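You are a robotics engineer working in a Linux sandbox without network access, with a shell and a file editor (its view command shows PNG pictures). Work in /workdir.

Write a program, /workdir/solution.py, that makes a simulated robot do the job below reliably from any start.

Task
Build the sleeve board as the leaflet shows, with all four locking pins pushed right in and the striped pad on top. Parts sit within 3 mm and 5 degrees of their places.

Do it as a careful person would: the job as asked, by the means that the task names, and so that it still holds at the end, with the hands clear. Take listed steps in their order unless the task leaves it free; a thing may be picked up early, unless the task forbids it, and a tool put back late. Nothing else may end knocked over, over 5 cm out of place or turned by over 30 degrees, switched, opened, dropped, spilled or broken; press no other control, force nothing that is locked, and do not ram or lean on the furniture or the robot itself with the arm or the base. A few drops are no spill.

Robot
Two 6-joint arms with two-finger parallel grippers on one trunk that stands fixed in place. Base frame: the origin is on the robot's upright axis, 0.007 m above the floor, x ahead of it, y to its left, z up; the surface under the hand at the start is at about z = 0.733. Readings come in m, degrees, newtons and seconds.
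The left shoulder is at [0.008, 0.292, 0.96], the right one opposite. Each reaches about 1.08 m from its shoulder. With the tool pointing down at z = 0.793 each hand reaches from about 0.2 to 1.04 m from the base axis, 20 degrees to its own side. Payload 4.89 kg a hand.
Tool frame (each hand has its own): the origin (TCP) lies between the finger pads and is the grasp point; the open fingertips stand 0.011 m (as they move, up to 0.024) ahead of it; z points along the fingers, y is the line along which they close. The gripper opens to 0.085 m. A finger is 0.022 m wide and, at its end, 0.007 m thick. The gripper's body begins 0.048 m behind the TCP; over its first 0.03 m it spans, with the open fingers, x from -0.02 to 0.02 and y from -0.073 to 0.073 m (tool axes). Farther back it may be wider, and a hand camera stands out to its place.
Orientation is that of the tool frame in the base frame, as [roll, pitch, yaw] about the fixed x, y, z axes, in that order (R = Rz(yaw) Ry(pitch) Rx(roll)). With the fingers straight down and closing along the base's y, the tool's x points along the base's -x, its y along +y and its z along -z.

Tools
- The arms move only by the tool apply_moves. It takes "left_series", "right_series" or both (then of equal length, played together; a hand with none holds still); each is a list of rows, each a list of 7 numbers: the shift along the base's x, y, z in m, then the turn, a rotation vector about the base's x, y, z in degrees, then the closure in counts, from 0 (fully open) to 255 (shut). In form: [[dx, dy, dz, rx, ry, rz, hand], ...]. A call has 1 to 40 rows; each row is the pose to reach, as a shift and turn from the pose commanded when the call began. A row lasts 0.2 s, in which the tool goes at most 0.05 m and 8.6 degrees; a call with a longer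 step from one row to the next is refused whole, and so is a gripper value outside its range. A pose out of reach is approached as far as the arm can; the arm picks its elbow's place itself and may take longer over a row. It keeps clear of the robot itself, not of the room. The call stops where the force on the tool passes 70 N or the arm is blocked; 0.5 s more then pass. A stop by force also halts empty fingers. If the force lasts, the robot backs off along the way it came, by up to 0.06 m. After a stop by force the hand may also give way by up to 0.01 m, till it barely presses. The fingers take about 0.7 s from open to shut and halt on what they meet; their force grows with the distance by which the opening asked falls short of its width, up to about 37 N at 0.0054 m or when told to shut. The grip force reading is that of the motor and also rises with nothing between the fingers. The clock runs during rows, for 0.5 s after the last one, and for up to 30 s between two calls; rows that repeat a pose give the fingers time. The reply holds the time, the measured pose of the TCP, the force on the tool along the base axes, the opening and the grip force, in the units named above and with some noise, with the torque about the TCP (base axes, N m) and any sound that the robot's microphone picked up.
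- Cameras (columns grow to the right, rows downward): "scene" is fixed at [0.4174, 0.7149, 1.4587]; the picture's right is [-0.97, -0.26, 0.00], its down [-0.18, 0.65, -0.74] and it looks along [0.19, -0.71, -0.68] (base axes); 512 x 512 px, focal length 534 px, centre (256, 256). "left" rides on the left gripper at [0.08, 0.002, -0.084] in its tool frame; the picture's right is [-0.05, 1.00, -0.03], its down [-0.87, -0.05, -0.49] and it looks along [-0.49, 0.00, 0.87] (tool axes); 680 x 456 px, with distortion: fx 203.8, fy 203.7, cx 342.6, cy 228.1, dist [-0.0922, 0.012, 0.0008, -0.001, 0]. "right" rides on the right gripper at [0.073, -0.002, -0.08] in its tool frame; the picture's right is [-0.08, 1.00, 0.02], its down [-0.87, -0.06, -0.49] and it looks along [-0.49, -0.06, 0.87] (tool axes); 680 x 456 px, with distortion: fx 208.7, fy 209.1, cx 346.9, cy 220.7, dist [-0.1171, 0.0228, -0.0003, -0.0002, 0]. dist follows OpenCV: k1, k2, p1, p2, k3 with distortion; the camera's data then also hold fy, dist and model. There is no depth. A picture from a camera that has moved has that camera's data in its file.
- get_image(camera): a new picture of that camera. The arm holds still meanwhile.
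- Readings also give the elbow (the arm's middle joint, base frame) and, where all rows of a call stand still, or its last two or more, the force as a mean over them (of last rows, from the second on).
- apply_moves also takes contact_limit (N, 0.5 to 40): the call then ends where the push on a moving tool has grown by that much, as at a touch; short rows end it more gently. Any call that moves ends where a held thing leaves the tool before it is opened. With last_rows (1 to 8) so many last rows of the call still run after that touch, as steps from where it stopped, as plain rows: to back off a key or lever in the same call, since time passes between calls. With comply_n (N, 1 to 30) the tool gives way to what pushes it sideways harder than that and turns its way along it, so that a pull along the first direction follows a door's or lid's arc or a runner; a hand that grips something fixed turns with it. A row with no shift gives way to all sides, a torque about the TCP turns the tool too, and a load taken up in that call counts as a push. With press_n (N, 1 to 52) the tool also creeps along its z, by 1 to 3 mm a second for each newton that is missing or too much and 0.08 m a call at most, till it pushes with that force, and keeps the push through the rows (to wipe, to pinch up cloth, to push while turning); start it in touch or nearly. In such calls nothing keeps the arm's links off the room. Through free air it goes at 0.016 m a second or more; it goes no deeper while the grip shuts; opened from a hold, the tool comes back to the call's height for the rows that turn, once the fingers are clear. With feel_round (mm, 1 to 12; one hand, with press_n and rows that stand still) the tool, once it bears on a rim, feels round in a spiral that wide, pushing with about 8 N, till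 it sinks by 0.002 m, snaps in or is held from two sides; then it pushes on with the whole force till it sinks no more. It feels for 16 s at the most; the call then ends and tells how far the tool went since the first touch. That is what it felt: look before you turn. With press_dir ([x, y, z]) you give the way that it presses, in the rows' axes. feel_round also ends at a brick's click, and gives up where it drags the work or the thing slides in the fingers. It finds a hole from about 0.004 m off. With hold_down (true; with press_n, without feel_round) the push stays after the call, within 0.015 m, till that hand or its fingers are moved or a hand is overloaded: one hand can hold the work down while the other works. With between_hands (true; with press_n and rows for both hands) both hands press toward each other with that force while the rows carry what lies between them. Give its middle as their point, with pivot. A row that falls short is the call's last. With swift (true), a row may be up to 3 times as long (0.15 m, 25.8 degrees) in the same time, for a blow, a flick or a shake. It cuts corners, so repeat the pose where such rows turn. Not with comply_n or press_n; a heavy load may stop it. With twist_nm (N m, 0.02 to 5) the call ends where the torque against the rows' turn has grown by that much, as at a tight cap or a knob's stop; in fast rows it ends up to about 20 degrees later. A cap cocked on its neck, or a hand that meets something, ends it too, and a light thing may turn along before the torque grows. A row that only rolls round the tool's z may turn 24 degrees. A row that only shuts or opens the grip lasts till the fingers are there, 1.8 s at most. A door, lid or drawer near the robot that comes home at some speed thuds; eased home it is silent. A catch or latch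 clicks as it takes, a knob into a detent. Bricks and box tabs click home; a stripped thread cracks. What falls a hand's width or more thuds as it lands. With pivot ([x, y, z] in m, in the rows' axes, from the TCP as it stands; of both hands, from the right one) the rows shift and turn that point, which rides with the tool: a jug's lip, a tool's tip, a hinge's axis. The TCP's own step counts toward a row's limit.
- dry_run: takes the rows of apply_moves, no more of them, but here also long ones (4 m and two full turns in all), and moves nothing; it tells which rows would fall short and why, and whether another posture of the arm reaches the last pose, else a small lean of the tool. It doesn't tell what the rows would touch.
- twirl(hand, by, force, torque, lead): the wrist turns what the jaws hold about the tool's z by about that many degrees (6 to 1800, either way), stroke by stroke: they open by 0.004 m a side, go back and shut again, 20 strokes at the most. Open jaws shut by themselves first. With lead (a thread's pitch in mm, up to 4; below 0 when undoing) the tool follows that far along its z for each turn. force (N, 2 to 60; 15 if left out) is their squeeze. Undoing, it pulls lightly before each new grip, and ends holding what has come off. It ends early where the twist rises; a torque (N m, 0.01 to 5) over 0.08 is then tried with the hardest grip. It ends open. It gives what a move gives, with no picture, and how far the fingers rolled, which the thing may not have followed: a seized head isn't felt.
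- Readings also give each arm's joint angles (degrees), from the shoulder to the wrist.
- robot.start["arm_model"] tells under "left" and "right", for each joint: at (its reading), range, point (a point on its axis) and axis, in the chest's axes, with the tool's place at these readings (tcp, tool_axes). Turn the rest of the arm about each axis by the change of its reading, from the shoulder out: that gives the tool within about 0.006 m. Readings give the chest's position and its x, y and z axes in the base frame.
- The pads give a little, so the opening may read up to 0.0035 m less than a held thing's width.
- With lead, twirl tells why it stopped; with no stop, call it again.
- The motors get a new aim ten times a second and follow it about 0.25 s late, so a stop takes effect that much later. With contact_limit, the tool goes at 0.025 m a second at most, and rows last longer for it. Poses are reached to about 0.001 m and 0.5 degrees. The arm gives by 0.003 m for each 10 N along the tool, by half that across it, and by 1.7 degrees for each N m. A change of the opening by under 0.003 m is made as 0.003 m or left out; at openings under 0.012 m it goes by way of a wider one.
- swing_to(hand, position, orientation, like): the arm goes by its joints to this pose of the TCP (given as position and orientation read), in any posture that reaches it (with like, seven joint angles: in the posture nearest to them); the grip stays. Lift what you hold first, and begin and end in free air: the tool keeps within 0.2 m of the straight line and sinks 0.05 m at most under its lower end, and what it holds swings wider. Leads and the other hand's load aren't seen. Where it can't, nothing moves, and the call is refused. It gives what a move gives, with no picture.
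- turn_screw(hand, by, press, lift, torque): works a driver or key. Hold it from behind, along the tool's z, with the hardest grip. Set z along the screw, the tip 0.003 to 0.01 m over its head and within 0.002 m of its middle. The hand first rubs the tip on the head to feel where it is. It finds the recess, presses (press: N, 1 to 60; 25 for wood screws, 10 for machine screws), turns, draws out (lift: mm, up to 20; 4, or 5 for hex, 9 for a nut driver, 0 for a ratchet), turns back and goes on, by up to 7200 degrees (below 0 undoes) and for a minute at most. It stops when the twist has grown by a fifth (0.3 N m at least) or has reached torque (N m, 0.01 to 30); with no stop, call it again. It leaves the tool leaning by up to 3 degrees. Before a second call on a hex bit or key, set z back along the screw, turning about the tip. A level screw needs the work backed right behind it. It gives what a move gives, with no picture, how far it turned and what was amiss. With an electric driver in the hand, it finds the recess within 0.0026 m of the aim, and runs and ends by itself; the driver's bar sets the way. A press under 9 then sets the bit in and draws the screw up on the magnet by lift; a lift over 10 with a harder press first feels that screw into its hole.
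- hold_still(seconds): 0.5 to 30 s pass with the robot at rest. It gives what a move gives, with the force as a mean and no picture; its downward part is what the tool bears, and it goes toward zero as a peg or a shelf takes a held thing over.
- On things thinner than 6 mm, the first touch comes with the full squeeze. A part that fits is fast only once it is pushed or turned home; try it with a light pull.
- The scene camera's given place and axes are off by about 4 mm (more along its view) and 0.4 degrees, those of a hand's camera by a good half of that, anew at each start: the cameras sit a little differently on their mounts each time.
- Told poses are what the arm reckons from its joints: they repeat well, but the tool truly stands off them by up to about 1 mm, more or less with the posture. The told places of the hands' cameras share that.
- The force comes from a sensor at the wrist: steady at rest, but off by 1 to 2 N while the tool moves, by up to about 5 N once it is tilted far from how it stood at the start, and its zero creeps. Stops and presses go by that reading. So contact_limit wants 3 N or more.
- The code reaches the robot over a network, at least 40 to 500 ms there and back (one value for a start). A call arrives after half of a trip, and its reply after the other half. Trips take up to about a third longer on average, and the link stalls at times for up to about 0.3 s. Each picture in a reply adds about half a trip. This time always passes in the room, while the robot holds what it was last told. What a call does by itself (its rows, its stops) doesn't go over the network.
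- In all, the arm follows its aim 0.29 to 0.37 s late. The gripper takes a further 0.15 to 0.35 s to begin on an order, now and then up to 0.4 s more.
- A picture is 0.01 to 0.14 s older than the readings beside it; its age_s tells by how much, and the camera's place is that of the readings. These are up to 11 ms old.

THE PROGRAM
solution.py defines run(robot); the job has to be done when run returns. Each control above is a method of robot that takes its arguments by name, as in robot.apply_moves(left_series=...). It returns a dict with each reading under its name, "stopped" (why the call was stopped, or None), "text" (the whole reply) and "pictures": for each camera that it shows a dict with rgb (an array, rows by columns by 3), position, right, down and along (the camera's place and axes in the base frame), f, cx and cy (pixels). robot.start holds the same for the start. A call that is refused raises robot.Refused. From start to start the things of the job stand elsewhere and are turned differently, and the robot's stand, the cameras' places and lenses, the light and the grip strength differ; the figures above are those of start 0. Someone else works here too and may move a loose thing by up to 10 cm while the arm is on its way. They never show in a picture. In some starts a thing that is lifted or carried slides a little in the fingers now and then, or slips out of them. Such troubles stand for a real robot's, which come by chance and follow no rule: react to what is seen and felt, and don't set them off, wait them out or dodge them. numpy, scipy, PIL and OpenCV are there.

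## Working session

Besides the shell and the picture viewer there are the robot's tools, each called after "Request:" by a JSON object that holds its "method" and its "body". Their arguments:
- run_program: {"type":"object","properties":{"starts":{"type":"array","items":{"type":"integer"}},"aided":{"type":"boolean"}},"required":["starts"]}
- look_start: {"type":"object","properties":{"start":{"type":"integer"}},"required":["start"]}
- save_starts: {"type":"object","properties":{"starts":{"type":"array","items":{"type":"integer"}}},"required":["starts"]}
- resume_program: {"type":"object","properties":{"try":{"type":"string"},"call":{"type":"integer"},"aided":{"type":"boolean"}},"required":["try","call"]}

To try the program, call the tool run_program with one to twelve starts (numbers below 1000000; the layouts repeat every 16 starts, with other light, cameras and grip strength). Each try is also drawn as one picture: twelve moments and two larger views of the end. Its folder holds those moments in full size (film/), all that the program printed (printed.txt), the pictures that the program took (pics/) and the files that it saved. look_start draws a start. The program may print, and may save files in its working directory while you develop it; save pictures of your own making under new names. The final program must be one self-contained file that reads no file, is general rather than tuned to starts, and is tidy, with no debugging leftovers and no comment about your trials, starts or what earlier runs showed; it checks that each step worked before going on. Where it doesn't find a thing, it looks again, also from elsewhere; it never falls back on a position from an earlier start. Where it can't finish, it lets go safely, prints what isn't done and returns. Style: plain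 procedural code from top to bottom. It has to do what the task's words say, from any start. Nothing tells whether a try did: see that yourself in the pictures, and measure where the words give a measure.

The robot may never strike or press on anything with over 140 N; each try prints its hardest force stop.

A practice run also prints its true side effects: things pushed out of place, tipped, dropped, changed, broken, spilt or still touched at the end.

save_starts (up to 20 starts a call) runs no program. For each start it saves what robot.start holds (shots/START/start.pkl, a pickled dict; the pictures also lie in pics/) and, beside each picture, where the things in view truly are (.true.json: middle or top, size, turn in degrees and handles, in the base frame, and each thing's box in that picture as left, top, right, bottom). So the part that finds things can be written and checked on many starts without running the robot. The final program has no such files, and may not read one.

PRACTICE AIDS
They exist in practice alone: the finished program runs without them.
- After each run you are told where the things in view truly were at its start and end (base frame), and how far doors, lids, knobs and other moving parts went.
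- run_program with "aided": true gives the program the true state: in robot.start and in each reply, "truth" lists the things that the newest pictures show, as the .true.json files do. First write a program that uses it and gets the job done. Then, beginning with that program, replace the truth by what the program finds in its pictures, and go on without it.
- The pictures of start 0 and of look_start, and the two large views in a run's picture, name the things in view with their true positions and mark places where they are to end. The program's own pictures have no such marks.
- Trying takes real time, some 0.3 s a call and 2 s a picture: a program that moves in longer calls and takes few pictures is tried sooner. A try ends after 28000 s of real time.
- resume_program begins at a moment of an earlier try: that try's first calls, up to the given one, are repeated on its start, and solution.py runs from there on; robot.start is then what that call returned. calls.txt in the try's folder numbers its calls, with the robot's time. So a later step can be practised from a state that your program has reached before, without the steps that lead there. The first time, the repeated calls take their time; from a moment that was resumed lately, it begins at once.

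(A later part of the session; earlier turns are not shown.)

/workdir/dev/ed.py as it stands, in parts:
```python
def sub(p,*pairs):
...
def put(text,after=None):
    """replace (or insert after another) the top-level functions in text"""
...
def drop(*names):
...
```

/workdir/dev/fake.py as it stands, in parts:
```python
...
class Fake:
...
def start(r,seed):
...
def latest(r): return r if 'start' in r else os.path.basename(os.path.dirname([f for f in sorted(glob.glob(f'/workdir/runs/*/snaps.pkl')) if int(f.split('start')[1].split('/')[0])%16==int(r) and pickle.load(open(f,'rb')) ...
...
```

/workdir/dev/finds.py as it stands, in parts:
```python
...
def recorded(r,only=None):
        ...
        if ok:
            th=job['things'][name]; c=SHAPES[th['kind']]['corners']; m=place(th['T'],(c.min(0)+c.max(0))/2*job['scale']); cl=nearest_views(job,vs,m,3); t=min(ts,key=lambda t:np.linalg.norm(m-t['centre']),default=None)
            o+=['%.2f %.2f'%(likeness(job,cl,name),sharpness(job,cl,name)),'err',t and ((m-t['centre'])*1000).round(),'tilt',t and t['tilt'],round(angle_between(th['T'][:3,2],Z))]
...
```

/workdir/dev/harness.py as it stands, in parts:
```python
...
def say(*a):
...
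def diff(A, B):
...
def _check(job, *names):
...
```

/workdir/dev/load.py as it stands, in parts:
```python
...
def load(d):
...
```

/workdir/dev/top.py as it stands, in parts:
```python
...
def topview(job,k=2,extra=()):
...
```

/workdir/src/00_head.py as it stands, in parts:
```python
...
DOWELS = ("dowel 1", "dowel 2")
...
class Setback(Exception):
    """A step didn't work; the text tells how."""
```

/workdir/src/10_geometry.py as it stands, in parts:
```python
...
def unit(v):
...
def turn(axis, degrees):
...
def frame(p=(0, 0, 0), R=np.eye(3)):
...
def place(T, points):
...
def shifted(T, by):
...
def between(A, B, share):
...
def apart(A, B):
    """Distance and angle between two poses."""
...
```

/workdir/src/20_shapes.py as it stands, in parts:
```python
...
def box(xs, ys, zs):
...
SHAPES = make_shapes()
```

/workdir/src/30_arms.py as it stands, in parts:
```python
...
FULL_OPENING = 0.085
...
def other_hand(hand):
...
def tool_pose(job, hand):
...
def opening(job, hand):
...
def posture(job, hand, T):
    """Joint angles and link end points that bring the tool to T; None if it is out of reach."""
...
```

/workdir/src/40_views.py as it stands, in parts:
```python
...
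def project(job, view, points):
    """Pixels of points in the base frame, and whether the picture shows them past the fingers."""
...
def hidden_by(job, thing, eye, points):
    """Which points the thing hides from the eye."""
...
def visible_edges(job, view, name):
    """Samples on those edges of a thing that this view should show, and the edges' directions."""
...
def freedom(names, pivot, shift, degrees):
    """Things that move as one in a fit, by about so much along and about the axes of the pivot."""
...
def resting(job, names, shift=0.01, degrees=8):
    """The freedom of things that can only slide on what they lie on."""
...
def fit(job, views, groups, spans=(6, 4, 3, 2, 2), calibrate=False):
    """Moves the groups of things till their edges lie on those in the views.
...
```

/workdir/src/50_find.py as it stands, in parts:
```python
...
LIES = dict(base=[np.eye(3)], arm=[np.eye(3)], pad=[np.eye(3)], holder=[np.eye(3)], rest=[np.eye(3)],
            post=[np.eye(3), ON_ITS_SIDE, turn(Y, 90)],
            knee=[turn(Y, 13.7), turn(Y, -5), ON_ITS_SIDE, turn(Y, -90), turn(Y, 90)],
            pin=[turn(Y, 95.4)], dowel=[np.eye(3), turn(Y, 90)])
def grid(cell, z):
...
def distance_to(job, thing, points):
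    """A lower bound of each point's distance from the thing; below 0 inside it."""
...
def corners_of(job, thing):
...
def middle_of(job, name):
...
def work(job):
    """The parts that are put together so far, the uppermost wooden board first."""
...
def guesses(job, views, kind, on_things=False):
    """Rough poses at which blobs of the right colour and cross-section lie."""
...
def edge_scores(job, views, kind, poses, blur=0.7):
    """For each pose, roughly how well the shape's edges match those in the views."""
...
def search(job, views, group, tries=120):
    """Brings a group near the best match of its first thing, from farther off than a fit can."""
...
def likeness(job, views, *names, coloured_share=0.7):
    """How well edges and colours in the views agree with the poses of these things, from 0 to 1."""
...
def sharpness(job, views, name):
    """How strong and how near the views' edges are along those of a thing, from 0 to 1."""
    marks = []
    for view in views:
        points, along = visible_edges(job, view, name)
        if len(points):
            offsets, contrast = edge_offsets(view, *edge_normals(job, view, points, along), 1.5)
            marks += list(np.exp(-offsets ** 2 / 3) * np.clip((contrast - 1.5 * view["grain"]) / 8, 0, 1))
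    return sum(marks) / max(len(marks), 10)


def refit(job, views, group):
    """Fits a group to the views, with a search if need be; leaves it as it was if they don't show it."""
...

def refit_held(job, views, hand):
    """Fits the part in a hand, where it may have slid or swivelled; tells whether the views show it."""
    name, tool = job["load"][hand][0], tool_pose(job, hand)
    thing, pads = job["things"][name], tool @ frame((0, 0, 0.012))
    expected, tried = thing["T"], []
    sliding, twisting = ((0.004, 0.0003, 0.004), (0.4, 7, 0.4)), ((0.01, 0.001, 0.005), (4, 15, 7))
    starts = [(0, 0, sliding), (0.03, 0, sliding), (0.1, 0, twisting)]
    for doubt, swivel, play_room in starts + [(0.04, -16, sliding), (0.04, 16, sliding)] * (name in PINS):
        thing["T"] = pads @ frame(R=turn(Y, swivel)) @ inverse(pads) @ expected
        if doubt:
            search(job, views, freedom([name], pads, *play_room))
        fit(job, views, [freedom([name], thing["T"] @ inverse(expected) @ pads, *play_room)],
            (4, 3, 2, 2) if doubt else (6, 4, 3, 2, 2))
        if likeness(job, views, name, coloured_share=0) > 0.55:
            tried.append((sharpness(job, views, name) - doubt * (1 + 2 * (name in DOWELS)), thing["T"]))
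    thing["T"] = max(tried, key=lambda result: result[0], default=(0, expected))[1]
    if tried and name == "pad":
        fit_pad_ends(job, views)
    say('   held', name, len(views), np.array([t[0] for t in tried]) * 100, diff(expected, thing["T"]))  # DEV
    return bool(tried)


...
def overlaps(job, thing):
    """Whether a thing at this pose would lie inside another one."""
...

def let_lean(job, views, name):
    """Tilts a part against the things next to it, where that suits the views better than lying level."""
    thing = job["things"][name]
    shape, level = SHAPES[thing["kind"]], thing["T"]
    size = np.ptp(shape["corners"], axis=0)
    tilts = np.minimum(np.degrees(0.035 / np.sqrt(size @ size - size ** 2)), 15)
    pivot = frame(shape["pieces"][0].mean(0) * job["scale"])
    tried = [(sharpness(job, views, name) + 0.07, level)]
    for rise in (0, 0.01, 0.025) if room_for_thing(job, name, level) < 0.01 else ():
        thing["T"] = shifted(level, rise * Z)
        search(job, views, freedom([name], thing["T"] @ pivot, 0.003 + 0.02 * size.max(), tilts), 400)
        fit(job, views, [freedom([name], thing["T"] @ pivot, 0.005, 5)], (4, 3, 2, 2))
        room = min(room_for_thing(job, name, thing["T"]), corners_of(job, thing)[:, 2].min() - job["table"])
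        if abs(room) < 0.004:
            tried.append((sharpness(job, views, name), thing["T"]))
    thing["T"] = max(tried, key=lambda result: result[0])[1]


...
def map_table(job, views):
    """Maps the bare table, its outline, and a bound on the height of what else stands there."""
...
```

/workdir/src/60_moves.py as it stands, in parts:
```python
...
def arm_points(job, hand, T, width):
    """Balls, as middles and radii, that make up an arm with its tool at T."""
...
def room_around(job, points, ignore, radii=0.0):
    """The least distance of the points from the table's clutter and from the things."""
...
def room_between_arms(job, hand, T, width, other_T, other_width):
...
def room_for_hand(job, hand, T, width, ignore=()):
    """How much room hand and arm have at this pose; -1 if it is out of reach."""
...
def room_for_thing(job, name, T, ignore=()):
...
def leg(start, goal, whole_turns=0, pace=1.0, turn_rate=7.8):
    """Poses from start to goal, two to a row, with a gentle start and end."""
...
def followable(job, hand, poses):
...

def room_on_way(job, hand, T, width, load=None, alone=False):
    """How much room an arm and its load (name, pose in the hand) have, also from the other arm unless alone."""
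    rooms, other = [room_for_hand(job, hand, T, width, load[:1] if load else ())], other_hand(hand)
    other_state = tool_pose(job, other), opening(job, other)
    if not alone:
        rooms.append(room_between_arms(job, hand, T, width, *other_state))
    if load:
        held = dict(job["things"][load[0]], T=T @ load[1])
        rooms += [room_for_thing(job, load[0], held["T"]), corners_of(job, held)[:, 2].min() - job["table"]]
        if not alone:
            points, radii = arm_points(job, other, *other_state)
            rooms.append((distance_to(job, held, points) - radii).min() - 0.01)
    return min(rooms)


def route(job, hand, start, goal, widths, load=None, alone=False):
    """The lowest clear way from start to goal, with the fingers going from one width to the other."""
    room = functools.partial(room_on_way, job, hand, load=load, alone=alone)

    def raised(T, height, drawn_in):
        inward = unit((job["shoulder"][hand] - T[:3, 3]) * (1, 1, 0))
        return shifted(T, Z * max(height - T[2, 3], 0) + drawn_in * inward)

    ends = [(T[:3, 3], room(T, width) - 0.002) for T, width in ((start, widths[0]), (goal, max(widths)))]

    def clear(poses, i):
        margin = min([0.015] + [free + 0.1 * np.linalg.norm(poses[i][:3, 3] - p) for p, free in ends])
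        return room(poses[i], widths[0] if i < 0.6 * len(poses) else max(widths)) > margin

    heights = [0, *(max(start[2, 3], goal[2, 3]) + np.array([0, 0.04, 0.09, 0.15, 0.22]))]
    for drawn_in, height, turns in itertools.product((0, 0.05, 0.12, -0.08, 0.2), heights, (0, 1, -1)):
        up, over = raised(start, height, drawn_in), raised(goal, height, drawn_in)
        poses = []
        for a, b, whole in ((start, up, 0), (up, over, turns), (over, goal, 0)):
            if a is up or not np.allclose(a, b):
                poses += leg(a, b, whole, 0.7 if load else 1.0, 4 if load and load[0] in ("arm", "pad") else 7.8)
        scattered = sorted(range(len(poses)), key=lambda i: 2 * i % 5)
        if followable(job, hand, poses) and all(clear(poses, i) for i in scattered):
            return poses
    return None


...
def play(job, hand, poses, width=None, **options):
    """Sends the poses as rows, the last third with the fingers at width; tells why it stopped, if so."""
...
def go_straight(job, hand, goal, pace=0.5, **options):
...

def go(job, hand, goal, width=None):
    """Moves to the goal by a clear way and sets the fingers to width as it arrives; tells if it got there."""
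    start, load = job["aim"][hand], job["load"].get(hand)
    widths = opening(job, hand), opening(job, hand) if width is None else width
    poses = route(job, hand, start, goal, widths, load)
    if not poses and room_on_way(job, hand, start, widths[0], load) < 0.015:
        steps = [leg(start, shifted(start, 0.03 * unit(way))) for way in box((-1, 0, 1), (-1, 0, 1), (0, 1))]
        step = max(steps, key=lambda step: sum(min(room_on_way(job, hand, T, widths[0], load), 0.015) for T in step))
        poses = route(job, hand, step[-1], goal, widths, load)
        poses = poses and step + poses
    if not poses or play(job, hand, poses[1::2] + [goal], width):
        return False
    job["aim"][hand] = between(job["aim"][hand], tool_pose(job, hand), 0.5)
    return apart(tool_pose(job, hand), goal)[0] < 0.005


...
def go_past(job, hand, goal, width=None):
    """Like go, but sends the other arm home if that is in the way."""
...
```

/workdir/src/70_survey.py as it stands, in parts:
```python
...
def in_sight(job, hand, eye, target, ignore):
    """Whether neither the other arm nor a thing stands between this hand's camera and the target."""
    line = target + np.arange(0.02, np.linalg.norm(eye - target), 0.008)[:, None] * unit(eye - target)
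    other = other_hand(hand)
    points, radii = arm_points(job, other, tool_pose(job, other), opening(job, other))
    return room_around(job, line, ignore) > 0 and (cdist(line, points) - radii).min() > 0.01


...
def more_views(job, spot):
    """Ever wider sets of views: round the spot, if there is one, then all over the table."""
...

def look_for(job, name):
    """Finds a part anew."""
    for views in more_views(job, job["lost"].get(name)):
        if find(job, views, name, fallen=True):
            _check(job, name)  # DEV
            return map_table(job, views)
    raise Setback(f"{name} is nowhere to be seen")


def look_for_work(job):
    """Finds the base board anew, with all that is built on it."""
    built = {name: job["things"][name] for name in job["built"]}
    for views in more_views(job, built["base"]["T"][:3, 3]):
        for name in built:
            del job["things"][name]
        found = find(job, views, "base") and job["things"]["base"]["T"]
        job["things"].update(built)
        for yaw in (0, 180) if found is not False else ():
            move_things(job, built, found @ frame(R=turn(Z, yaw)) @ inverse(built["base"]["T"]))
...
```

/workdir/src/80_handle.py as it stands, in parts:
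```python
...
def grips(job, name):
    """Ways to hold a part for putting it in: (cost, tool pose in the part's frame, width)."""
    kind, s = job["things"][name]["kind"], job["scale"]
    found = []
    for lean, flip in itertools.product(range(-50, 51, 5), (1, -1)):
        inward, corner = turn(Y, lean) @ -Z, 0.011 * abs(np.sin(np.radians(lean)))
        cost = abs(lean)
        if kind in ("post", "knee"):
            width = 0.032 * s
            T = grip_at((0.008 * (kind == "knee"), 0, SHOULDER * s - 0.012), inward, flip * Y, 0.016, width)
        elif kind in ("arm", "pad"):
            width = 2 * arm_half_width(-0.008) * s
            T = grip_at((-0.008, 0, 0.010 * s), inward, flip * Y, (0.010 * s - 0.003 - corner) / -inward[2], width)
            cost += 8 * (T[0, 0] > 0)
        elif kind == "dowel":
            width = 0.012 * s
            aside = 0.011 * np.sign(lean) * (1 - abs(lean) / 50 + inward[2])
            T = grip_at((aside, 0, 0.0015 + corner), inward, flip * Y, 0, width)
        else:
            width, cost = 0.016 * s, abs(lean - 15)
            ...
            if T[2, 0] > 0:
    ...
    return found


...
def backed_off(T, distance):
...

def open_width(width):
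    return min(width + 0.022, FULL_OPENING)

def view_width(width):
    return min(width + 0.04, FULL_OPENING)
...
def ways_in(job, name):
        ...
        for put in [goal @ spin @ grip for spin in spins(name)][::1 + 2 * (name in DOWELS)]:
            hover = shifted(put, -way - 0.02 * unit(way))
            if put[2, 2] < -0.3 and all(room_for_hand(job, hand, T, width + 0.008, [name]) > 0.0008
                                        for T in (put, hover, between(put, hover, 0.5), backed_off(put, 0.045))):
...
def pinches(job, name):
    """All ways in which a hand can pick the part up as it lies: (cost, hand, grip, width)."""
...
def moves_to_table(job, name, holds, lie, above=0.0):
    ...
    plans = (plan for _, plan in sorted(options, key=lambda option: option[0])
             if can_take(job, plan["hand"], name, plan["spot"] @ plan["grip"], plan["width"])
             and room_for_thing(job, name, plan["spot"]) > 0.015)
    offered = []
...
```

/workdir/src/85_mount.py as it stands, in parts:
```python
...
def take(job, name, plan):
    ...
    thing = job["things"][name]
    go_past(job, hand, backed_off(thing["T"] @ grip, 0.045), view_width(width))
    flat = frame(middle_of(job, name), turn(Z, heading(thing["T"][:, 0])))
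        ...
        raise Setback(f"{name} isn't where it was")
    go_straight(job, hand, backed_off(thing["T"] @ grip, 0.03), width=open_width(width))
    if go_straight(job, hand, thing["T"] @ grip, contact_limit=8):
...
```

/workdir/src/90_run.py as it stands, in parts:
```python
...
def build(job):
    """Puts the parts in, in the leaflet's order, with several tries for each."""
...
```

View /workdir/v/a.png

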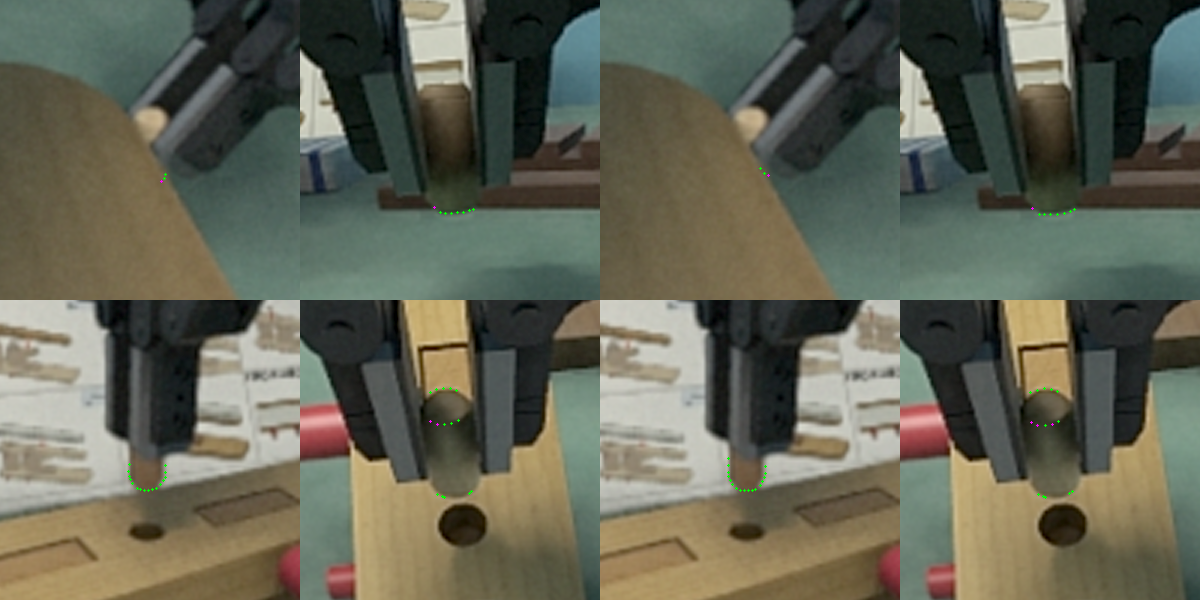

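```bash
cd /workdir/dev; export OPENBLAS_NUM_THREADS=1; cp -r ../src /tmp/src_028; python3 - <<'E'
from ed import *
sub('50','return sum(marks) / max(len(marks), 10)','return sum(marks) / max(len(marks), 22)')
sub('70','''    line = target + np.arange(0.02, np.linalg.norm(eye - target), 0.008)[:, None] * unit(eye - target)
''','''    distances = np.arange(0.02, np.linalg.norm(eye - target), 0.008)
    line = target + distances[:, None] * unit(eye - target)
''','room_around(job, line, ignore) > 0 and','room_around(job, line, ignore, np.minimum(0.15 * distances, 0.012)) > 0 and')
sub('80','(aside, 0, 0.0015 + corner)','(aside, 0, corner - 0.0035)',
'''            hover = shifted(put, -way - 0.02 * unit(way))
            if put''','''            hover, put = shifted(put, -way - 0.02 * unit(way)), shifted(put, -0.5 * way * (name in DOWELS))
            if put''')
drop('open_width','view_width','nearest_views')
put('''
def can_take(job, hand, name, T, width, cramped=True):
    """The openings, round the part and over it, with which a hand can take it at T; None if it can't."""
    def fits(T, width, room=0.001):
        return room_for_hand(job, hand, T, width, [name]) > room

    if T[2, 2] < -0.3 and fits(T, width) and fits(shifted(T, 0.035 * Z), width):
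        for more in [(0.022, 0.04)] + [(0.016, 0.016), (0.008, 0.008)] * (cramped and name in job["lost"]):
            round_it, over_it = np.minimum(np.add(width, more), FULL_OPENING)
            if fits(T, round_it) and fits(backed_off(T, 0.02), round_it) and fits(backed_off(T, 0.045), over_it, 0.004):
                return round_it, over_it
    return None
''')
sub('80','''plan["spot"] @ plan["grip"], plan["width"])
             and''','''plan["spot"] @ plan["grip"], plan["width"], cramped=False)
             and''')
sub('85','''    go_past(job, hand, backed_off(thing["T"] @ grip, 0.045), view_width(width))''','''    round_it, over_it = can_take(job, hand, name, thing["T"] @ grip, width)
    go_past(job, hand, backed_off(thing["T"] @ grip, 0.045), over_it)''','width=open_width(width))','width=round_it)')
put('''
def room_for_load(job, name, T):
    """How much room a carried part has, with more needed below it in case it slides down in the fingers."""
    lowest = corners_of(job, dict(job["things"][name], T=T))[:, 2].min() - job["table"]
    as_held, slid = (min(room_for_thing(job, name, shifted(T, -sag * Z)), lowest - sag) for sag in (0, 0.015))
    return min(as_held, max(slid, 0.3 * as_held))
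''',after='room_for_thing')
put('''
def room_on_way(job, hand, T, width, load=None, alone=False):
    """How much room an arm and its load (name, pose in the hand) have, also from the other arm unless alone."""
    rooms, other = [room_for_hand(job, hand, T, width, load[:1] if load else ())], other_hand(hand)
    other_state = tool_pose(job, other), opening(job, other)
    if load:
        rooms.append(room_for_load(job, load[0], T @ load[1]))
    if not alone:
        rooms.append(room_between_arms(job, hand, T, width, *other_state))
    if load and not alone:
        points, radii = arm_points(job, other, *other_state)
        rooms.append((distance_to(job, dict(job["things"][load[0]], T=T @ load[1]), points) - radii).min() - 0.01)
    return min(rooms)


def arch(job, hand, room, start, goal, widths, speeds):
    """The lowest clear way up from start, across, and down to goal; None if there is none."""
    def raised(T, height, drawn_in):
        inward = unit((job["shoulder"][hand] - T[:3, 3]) * (1, 1, 0))
        return shifted(T, Z * max(height - T[2, 3], 0) + drawn_in * inward)

    ends = [(T[:3, 3], room(T, width) - 0.002) for T, width in ((start, widths[0]), (goal, widths[1]))]

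    def clear(poses, i):
        margin = min([0.015] + [free + 0.1 * np.linalg.norm(poses[i][:3, 3] - p) for p, free in ends])
        width = widths[0] if i < 0.6 * len(poses) else max(widths) if i < 0.9 * len(poses) else widths[1]
        return room(poses[i], width) > margin

    heights = [0, *(max(start[2, 3], goal[2, 3]) + np.array([0, 0.04, 0.09, 0.15, 0.22]))]
    for drawn_in, height, turns in itertools.product((0, 0.05, 0.12, -0.08, 0.2), heights, (0, 1, -1)):
        up, over = raised(start, height, drawn_in), raised(goal, height, drawn_in)
        poses = []
        for a, b, whole in ((start, up, 0), (up, over, turns), (over, goal, 0)):
            if a is up or not np.allclose(a, b):
                poses += leg(a, b, whole, *speeds)
        scattered = sorted(range(len(poses)), key=lambda i: 2 * i % 5)
        if followable(job, hand, poses) and all(clear(poses, i) for i in scattered):
            return poses
    return None


def way_out(room, T, width):
    """A pose in the open that can be reached straight from T; T itself if that isn't cramped."""
    def merit(step):
        rooms = np.minimum([room(shifted(T, share * step), width) for share in (0.1, 0.25, 0.5, 0.75, 1)], 0.016)
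        return 3 * rooms.min() + rooms[-1] - 0.01 * np.linalg.norm(step)

    if room(T, width) > 0.015:
        return T
    ways = unit([*box((-1, 0, 1), (-1, 0, 1), (0, 1)), -T[:3, 2]])
    return shifted(T, max([*(0.03 * ways), *(0.11 * ways)], key=merit))


def route(job, hand, start, goal, widths, load=None, alone=False):
    """A clear way to the goal, or to where a straight last step leads to it; the fingers go from one width to the other."""
    room = functools.partial(room_on_way, job, hand, load=load, alone=alone)
    speeds = (0.7, 4 if load[0] in ("arm", "pad") else 7.8) if load else ()
    poses = room(goal, max(widths)) > 0 and arch(job, hand, room, start, goal, widths, speeds)
    if not poses and room(goal, widths[1]) > -0.001:
        out, back = way_out(room, start, widths[0]), way_out(room, goal, widths[1])
        poses = (out is not start or back is not goal) and arch(job, hand, room, out, back, widths, speeds)
        poses = poses and leg(start, out, pace=0.5) + poses
    return poses
''')
sub('60','''((start, widths[0]), (goal, widths[1]))]''','''((start, widths[0]), (goal, max(widths)))]''',
'''        width = widths[0] if i < 0.6 * len(poses) else max(widths) if i < 0.9 * len(poses) else widths[1]
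        return room(poses[i], width) > margin''','''        return room(poses[i], widths[0] if i < 0.6 * len(poses) else max(widths)) > margin''')
put('''
def go(job, hand, goal, width=None):
    """Moves to the goal by a clear way and sets the fingers to width as it arrives; tells if it got there."""
    widths = opening(job, hand), opening(job, hand) if width is None else width
    poses = route(job, hand, job["aim"][hand], goal, widths, job["load"].get(hand))
    if not poses or play(job, hand, poses[1::2] + poses[-1:], width):
        return False
    if apart(poses[-1], goal)[0] > 0.001:
        go_straight(job, hand, goal, contact_limit=8)
    job["aim"][hand] = between(job["aim"][hand], tool_pose(job, hand), 0.5)
    return apart(tool_pose(job, hand), goal)[0] < 0.005
''')
put('''
def views_of(job, views, thing, count=4):
    """The nearest views that show a thing; a small one mustn't be hidden behind others in them."""
    small = thing["kind"] in ("pin", "dowel")
    points = place(thing["T"], SHAPES[thing["kind"]]["pieces"][0] * job["scale"] * small)
    others = [other for other in job["things"].values() if small and other is not thing and other["kind"] != "rest"]
    showing = []
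    for view in views:
        eye, shown = view["told"][:3, 3], project(job, view, points)[1]
        for other in others:
            shown &= ~hidden_by(job, other, eye, points)
        if shown.mean() > 0.7:
            showing.append((np.linalg.norm(eye - points[0]), view))
    return [view for _, view in sorted(showing, key=lambda option: option[0])[:count]]
''',after='refit_held')
put('''
def guesses_on_top(job, views, kind):
    """Rough poses on top of the flat things, where a wooden part shows by its edges alone."""
    plain = []
    for view in views:
        known = np.zeros(view["free"].shape, np.uint8)
        for name in job["things"]:
            u, v = np.rint(project(job, view, visible_edges(job, view, name)[0])[0]).astype(int).T
            known[v, u] = 1
        plain.append(dict(view, edges={1.5: view["edges"][1.5] * (cv2.dilate(known, np.ones((7, 7))) == 0)[..., None]}))
    found, chance = [], np.random.default_rng(0)
    for name, lie in itertools.product(job["things"].keys() & {"base", "arm", "holder", "rest"}, LIES[kind]):
        support = job["things"][name]
        top = corners_of(job, support)[:, 2].max()
        cells = grid(0.002, top - 0.004)
        cells = chance.choice(cells[distance_to(job, support, cells) < 0], 12000) * (1, 1, 0)
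        spots = np.array([frame(cell, turn(Z, chance.uniform(0, 360))) for cell in cells])
        body = SHAPES[kind]["corners"] * job["scale"] @ lie.T
        lying = frame(np.r_[-body.mean(0)[:2], top - body[:, 2].min()], lie)
        scores = np.concatenate([edge_scores(job, views_of(job, plain, support, 7), kind, some @ lying, 1.5)
                                 for some in np.split(spots, 12)])
        for _ in range(3):
            found.append((0.3, spots[scores.argmax()], lying))
            scores[np.linalg.norm(cells - cells[scores.argmax()], axis=1) < 0.012] = 0
    return found


def best_match(job, views, name, guessed, fallen):
    """The thing at the guessed pose that suits the views best once it is fitted; None if none does."""
    kind = name.split()[0]
    long, small = SHAPES[kind]["radius"] > 0.15, kind in ("pin", "dowel")
    best = (0.6, None)
    for score, spot, lying in guessed:
        close = views_of(job, views, dict(kind=kind, T=spot @ lying), 3 + fallen)
        if best[0] > 1 + 0.7 * fallen or len(close) < 1 + small:
            continue
        yaws = np.arange(0, 360, {"pin": 3, "dowel": 45, "post": 360}.get(kind, 180))
        poses = [spot @ frame(R=turn(Z, yaw)) @ lying for yaw in yaws]
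        for T in [poses[edge_scores(job, close, kind, poses, 1.5).argmax()]] if small else poses:
            thing = job["things"][name] = dict(kind=kind, T=T)
            search(job, close, freedom([name], spot, (0.002, 0.002, 0) if small else (0.015, 0.008, 0),
                                       (0, 0, 2 if long else 10)))
            fit(job, close, [resting(job, [name])], (4, 3, 2))
            if fallen and kind != "dowel":
                let_lean(job, close, name)
            quality = likeness(job, close, name) + 0.5 * (score - 0.4)
            if fallen and quality > 0.6:
                quality += sharpness(job, close, name)
            if quality > best[0] and not overlaps(job, thing):
                best = (quality, thing)
            del job["things"][name]
    return best[1]


def find(job, views, name, fallen=False):
    """Looks for a thing anywhere in the views; enters it in the job's things if it is there.

    A fallen part may also lie on other things or lean on them."""
    kind = name.split()[0]
    job["things"].pop(name, None)
    thing = best_match(job, views, name, guesses(job, views, kind, fallen and kind != "dowel"), fallen)
    if not thing and fallen and len(views) > 3 and kind in ("post", "knee", "dowel"):
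        thing = best_match(job, views, name, guesses_on_top(job, views, kind), fallen)
    if thing:
        job["things"][name] = thing
        if fallen: say('   found', name, len(views), middle_of(job, name) * 1000, thing['T'][2, :3] * 57.3)  # DEV
    return bool(thing)
''',after='let_lean')
put('''
def look_for(job, name):
    """Finds a part anew, and with it the loose things that the same views show to have moved."""
    for views in more_views(job, job["lost"].get(name)):
        refit(job, views, resting(job, work(job)))
        if find(job, views, name, fallen=True):
            break
    else:
        raise Setback(f"{name} is nowhere to be seen")
    _check(job, name)  # DEV
    for other, thing in list(job["things"].items()):
        close = views_of(job, views, thing)
        if other not in (name, *job["built"]) and len(close) > 1 and likeness(job, close, other) < 0.5:
            find(job, views, other, fallen=True)
            job["things"].setdefault(other, thing)
            say('   refreshed', other, diff(thing['T'], job['things'][other]['T'])); _check(job, other)  # DEV
    map_table(job, views)
''')
sub('85','''        look_for(job, name)
    plan = plan_mount''','''        look_for(job, name)
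    for other in job["lost"].keys() - job["things"].keys() if job["setbacks"] < 4 else ():
        look_for(job, other)
    plan = plan_mount''')
E
sed -i 's/cl=nearest_views(job,vs,m,3); t=/cl=views_of(job,vs,th,3); t=/; s/cl=nearest_views(job,vs,m,3)$/cl=views_of(job,vs,dict(kind="dowel",T=frame(m)),3)/' finds.py; grep -l nearest_views *.py ../src/*; MAXV=13 python3 finds.py 028_start48 028_start60 >/tmp/o1 2>&1 & MAXV=13 python3 finds.py 028_start55; wait; cat /tmp/o1
```

```text
t2.py
55 0 knee 71 3 25s 0.73 0.80 err [-0. -0. -1.] tilt 86 86
55 1 pin 1 114 3 3s 0.91 0.84 err [ 0. -1. -0.] tilt 95 95
55 2 pin 3 210 3 2s 0.77 0.84 err [-1. -1. -0.] tilt 95 95
55 3 dowel 1 268 3 0s 0.70 0.79 err [-0.  1. -0.] tilt 90 90
55 4 dowel 2 346 3 0s NOT FOUND ([0.606, -0.118, 0.786], 0)
55 5 dowel 2 355 3 0s NOT FOUND ([0.606, -0.118, 0.786], 0)
55 6 dowel 2 376 13 36s 0.70 0.84 err [-1. -0. -0.] tilt 0 0
55 7 dowel 2 398 13 39s 0.67 0.82 err [-1. -0. -0.] tilt 0 0
55 8 dowel 2 416 11 28s 0.79 0.84 err [-1. -0. -0.] tilt 0 0
48 0 post 66 3 12s 0.90 0.89 err [-0.  0. -0.] tilt 0 0
48 1 dowel 1 221 3 0s 0.71 0.75 err [-0.  1.  0.] tilt 90 90
48 2 dowel 1 230 3 0s NOT FOUND ([0.518, -0.106, 0.739], 90)
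48 3 dowel 1 239 3 0s 0.75 0.86 err [0. 0. 0.] tilt 90 90
48 4 dowel 1 245 3 0s NOT FOUND ([0.518, -0.106, 0.739], 90)
48 5 dowel 1 260 3 0s 0.64 0.77 err [-1.  0.  0.] tilt 90 90
48 6 dowel 1 268 3 0s 0.82 0.83 err [-0. -0.  0.] tilt 90 90
60 0 dowel 1 197 3 1s 0.59 0.70 err [-0.  1.  1.] tilt 90 90
60 1 pad 293 3 13s 0.49 0.69 err [-1.  1.  1.] tilt 0 0
60 2 pad 299 3 14s 0.70 0.78 err [-1.  1.  1.] tilt 0 0
60 3 pad 305 3 13s 0.57 0.74 err [-1.  1.  1.] tilt 0 0
```

```bash
cd /workdir/dev; export OPENBLAS_NUM_THREADS=1; cat > fake2.py <<'E'
"""fake2.py run:i ...: plans on from a recorded search with an ideal robot"""
import finds, t1 as M, sys, time, itertools
jobs=[]; M._check=lambda *a:None; mv=M.more_views
for a in sys.argv[1:]:
    r,_,only=a.partition(':')
    for i,name,calls,job,vs in finds.recorded(r,eval(only+',')):
        M.more_views=lambda *a:[vs]; M.say=lambda *a: 'refresh' in a[0] and print(*a); M.look_for(job,name); jobs.append((a,job))
M.more_views=mv
import fake
for a,job in jobs:
    fake.rng=M.np.random.default_rng(0); fake.notes.clear(); job['robot']=fake.Fake(job); t0=time.time(); M.build(job)
    print(a,'OK' if len(job['secured'])==10 else 'FAIL','%ds'%(time.time()-t0),'; '.join(fake.notes)[:300],flush=True)
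E
python3 fake2.py 028_start55:6 >/tmp/o1 2>&1 & python3 fake2.py 028_start60:1 028_start57:0; wait; cat /tmp/o1
```

```text
028_start55:6 OK 22s MOVE d2:l0; noside dowel 2; MOVE d2:l45; d2:l0; pd:l0Traceback (most recent call last):
  File "/workdir/dev/fake2.py", line 7, in <module>
    M.more_views=lambda *a:[vs]; M.say=lambda *a: 'refresh' in a[0] and print(*a); M.look_for(job,name); jobs.append((a,job))
                                                                                   ~~~~~~~~~~^^^^^^^^^^
  File "<string>", line 1370, in look_for
t1.Setback: pin 2 is nowhere to be seen
```

```bash
cd /workdir/dev; export OPENBLAS_NUM_THREADS=1; python3 finds.py 028_start57:0,1,2,3 & python3 fake2.py 028_start60:1; wait
```

```text
57 0 pin 2 111 3 2s NOT FOUND ([0.656, -0.369, 0.738], 95)
57 1 pin 2 126 3 3s 0.83 0.75 err [-1. -2. -1.] tilt 95 95
57 2 pin 2 139 3 2s 0.78 0.76 err [-1. -1. -1.] tilt 95 95
57 3 pin 2 152 3 3s 0.83 0.74 err [-1. -2. -1.] tilt 95 95
028_start60:1 OK 6s pd:l15
```

View /workdir/v/a.png

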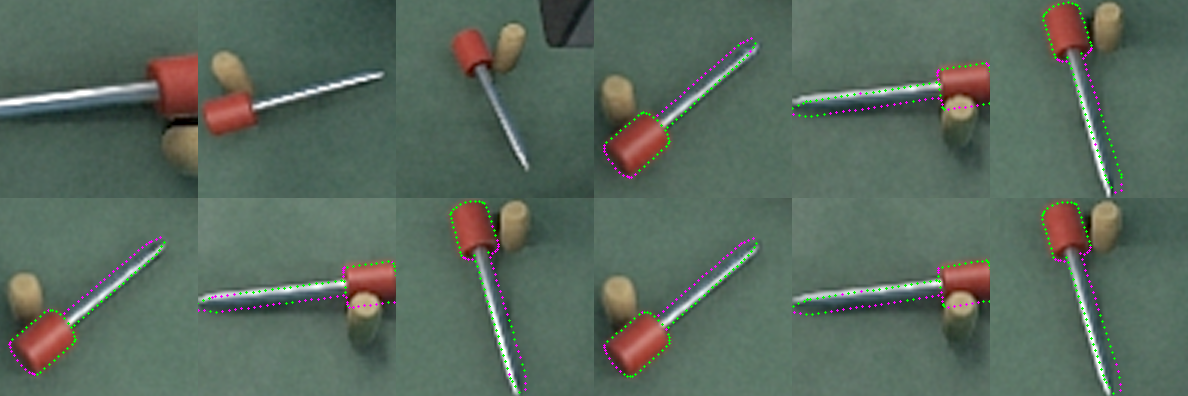

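```bash
cd /workdir/dev; export OPENBLAS_NUM_THREADS=1; python3 - <<'E'
from ed import *
put('''
def refresh(job, views):
    """Brings up to date the things that these views show to have moved."""
    refit(job, views, resting(job, work(job)))
    for name, thing in list(job["things"].items()):
        close = views_of(job, views, thing)
        if name not in job["built"] and len(close) > 1 and likeness(job, close, name) < 0.5:
            find(job, views, name, fallen=True)
            job["things"].setdefault(name, thing)
            say('   refreshed', name, diff(thing['T'], job['things'][name]['T'])); _check(job, name)  # DEV


def look_for(job, name):
    """Finds a part anew."""
    for views in more_views(job, job["lost"].get(name)):
        refresh(job, views)
        if find(job, views, name, fallen=True):
            _check(job, name)  # DEV
            return map_table(job, views)
    raise Setback(f"{name} is nowhere to be seen")
''',after='more_views')
E
python3 fake2.py 028_start57:0 & (ALL=1 python3 fake.py 10 2 4 5 >/tmp/o1 2>&1); wait; cat /tmp/o1; (DROP=.3 SEEDS="[1]" python3 fake.py 0 1 2 3 >/tmp/o1 2>&1 & DROP=.3 SEEDS="[1]" python3 fake.py 4 5 7 10; wait; cat /tmp/o1)
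```

```text
   refreshed dowel 2 [-23.63   4.06  -0.  ] [0.   0.   8.74]
028_start57:0 OK 44s MOVE d2:r0; p2:r10; am:l0; p3:r15; p4:r15; d1:r0; d2:r0; pd:l0
42 0 OK 24s y-0.62 x0.10 pt:l0; ke:l14; p1:l10; p2:l10; am:l0; p3:r0; p4:r15; d1:r0; d2:r0; pd:l0
66 0 OK 21s y-0.60 x0.20 pt:l0; MOVE ke:l45; noside knee; ke:l14; p1:r15; p2:r15; am:r0; p3:r15; p4:r15; d1:r0; d2:r0; pd:l35
4 0 OK 39s y-0.60 x0.20 pt:l0; ke:l14; p1:l15; p2:r15; am:l0; p3:r15; p4:r15; d1:r5; d2:r0; MOVE pd:l45; pd:l10
5 0 OK 37s y-0.57 x0.11 pt:l0; MOVE ke:l30; ke:l14; p1:r15; p2:r15; am:l0; p3:r15; p4:r15; d1:r0; d2:r0; pd:l0
4 1 OK 70s y-0.60 x0.20 DROP x2; MOVE p1:l5; noside pin 1; DROP; MOVE p3:l5; noside pin 3; DROP x2; MOVE pd:l45; DROP
5 1 OK 52s y-0.57 x0.04 DROP; MOVE pt:l45; DROP; pt:l60; MOVE ke:l30
55 1 OK 93s y-0.60 x0.23 DROP; MOVE p1:r5; DROP x3; MOVE p4:l5; DROP x3
42 1 OK 66s y-0.62 x0.10 DROP x2; MOVE d1:r45; DROP; d1:l45; DROP; MOVE d1:l45; DROP
48 1 OK 35s y-0.64 x0.25 DROP; MOVE p2:r5; noside pin 2; DROP; noside dowel 2
1 1 FAIL 28s y-0.55 x0.25 DROP; no hand can take post x9
66 1 OK 35s y-0.65 x0.20 MOVE ke:l45; DROP; ke:l60; the left hand found no way; ke:l60; the left hand found no way; no hand can take knee; ke:l60; the left hand found no way; ke:l55; DROP x2; pd:l35
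3 1 OK 64s y-0.68 x0.20 MOVE ke:l30; DROP; MOVE d1:r60
```

```bash
cd /workdir/dev; export OPENBLAS_NUM_THREADS=1; cat top.py; DROP=.3 python3 - <<'E'
from fake import *
import fake
class Stop(Exception): pass
def pr(*a):
    if 'no ' in str(a[0]): raise Stop
M.print=pr
job=start(latest('1'),1)
try: M.build(job)
except Stop: pass
job['things']['post']=kept['post']; print(job['things']['post']['T'],room_for_thing(job,'post',kept['post']['T']),len(pinches(job,'post'))); a=topview(job)
job=start(latest('2'),1); _r=M.route
def route(job,hand,s,g,w,load=None,alone=False):
    p=_r(job,hand,s,g,w,load,alone)
    if not p and not alone:
        print(hand,load and load[0],s[:3,2:].T.ravel(),g[:3,2:].T.ravel(),w,[round(room_on_way(job,hand,T,x,load),4) for T,x in zip((s,g),w)],posture(job,hand,s)[0],posture(job,hand,g) and posture(job,hand,g)[0])
    return p
M.route=route
try: M.build(job)
except Stop: pass
cv2.imwrite('/workdir/v/a.png',np.hstack([a,topview(job)]))
E
```

```text
"""top view of a job"""
from at import *
def topview(job,k=2,extra=()):
    im=np.zeros(job['bare'].shape+(3,),np.uint8); im[job['bare']]=(90,110,90); im[...,2]=np.maximum(im[...,2],(job['clutter']>0)*np.clip(80+job['clutter']*1500,0,255))
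    im=cv2.resize(im,None,fx=k,fy=k,interpolation=cv2.INTER_NEAREST)
    px=lambda p:np.rint((np.asarray(p)[...,1::-1]-AREA[0,::-1])/MAP_CELL*k+k/2).astype(np.int32)
    for n,t in job['things'].items():
        for pc in SHAPES[t['kind']]['pieces']:
            cv2.polylines(im,[cv2.convexHull(px(place(t['T'],pc*job['scale'])))],True,{'pin':(255,0,255),'base':(0,255,255),'dowel':(255,255,0)}.get(t['kind'],(255,255,255)),1)
    for n in PINS[:2]:
        g,w=goal_of(job,n); cv2.line(im,px(g[:3,3]),px(g[:3,3]-1.3*w),(0,255,0),1)
    for p in extra: cv2.circle(im,px(p),2,(255,128,0),-1)
    return im[::-1,::-1][k*30:-k*15,k*40:-k*40].copy()
def truthjob(s):
    job,views,tr=setup(f'runs/006_start{s}'); job.update(bare=False,load={},built=['base'],lost={})
    b=[t for t in tr if t['name']=='base board'][0]; job['scale']=s0=b['size'][0]/.38; job['table']=b['foot_top_z'][0]
    job['things']={(k[:-1]+' '+str(int(k[-1])+1) if k[-1].isdigit() else k):v for k,v in truth_things(tr,s0).items()}
    for n in PINS:
        if n in job['things']: T=job['things'][n]['T']; job['things'][n]['T']=frame(T[:3,3],turn(Z,heading(T[:,2]))@turn(Y,90))
    map_table(job,views); return job,views
if __name__=='__main__':
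    ims=[]
    for s in sys.argv[1:]:
        job,_=truthjob(s); pickle.dump(job,open(f'/workdir/v/job{s}.pkl','wb')); ims.append(topview(job))
    mont(ims,2,'/workdir/v/a.png')
[[-0.1  -0.    1.    0.51]
 [ 1.   -0.    0.1   0.28]
 [ 0.    1.    0.    0.75]
 [ 0.    0.    0.    1.  ]] 0.0030655752004717252 0
left None [-0.03  0.17 -0.98  0.76  0.54  0.94] [-0.42  0.76 -0.5   0.79  0.5   0.81] (np.float64(0.085), np.float64(0.07221645431450052)) [np.float64(0.0498), np.float64(0.0199)] [-16.97  33.21  78.32 112.75  99.93  82.92] [ -2.36  65.09  47.42  74.67 140.72 -44.89]
left None [-0.03  0.17 -0.98  0.76  0.54  0.94] [-0.42  0.76 -0.5   0.79  0.5   0.81] (np.float64(0.085), np.float64(0.07221645431450052)) [np.float64(0.0498), np.float64(0.0199)] [-16.97  33.21  78.32 112.75  99.93  82.92] [ -2.36  65.09  47.42  74.67 140.72 -44.89]
```

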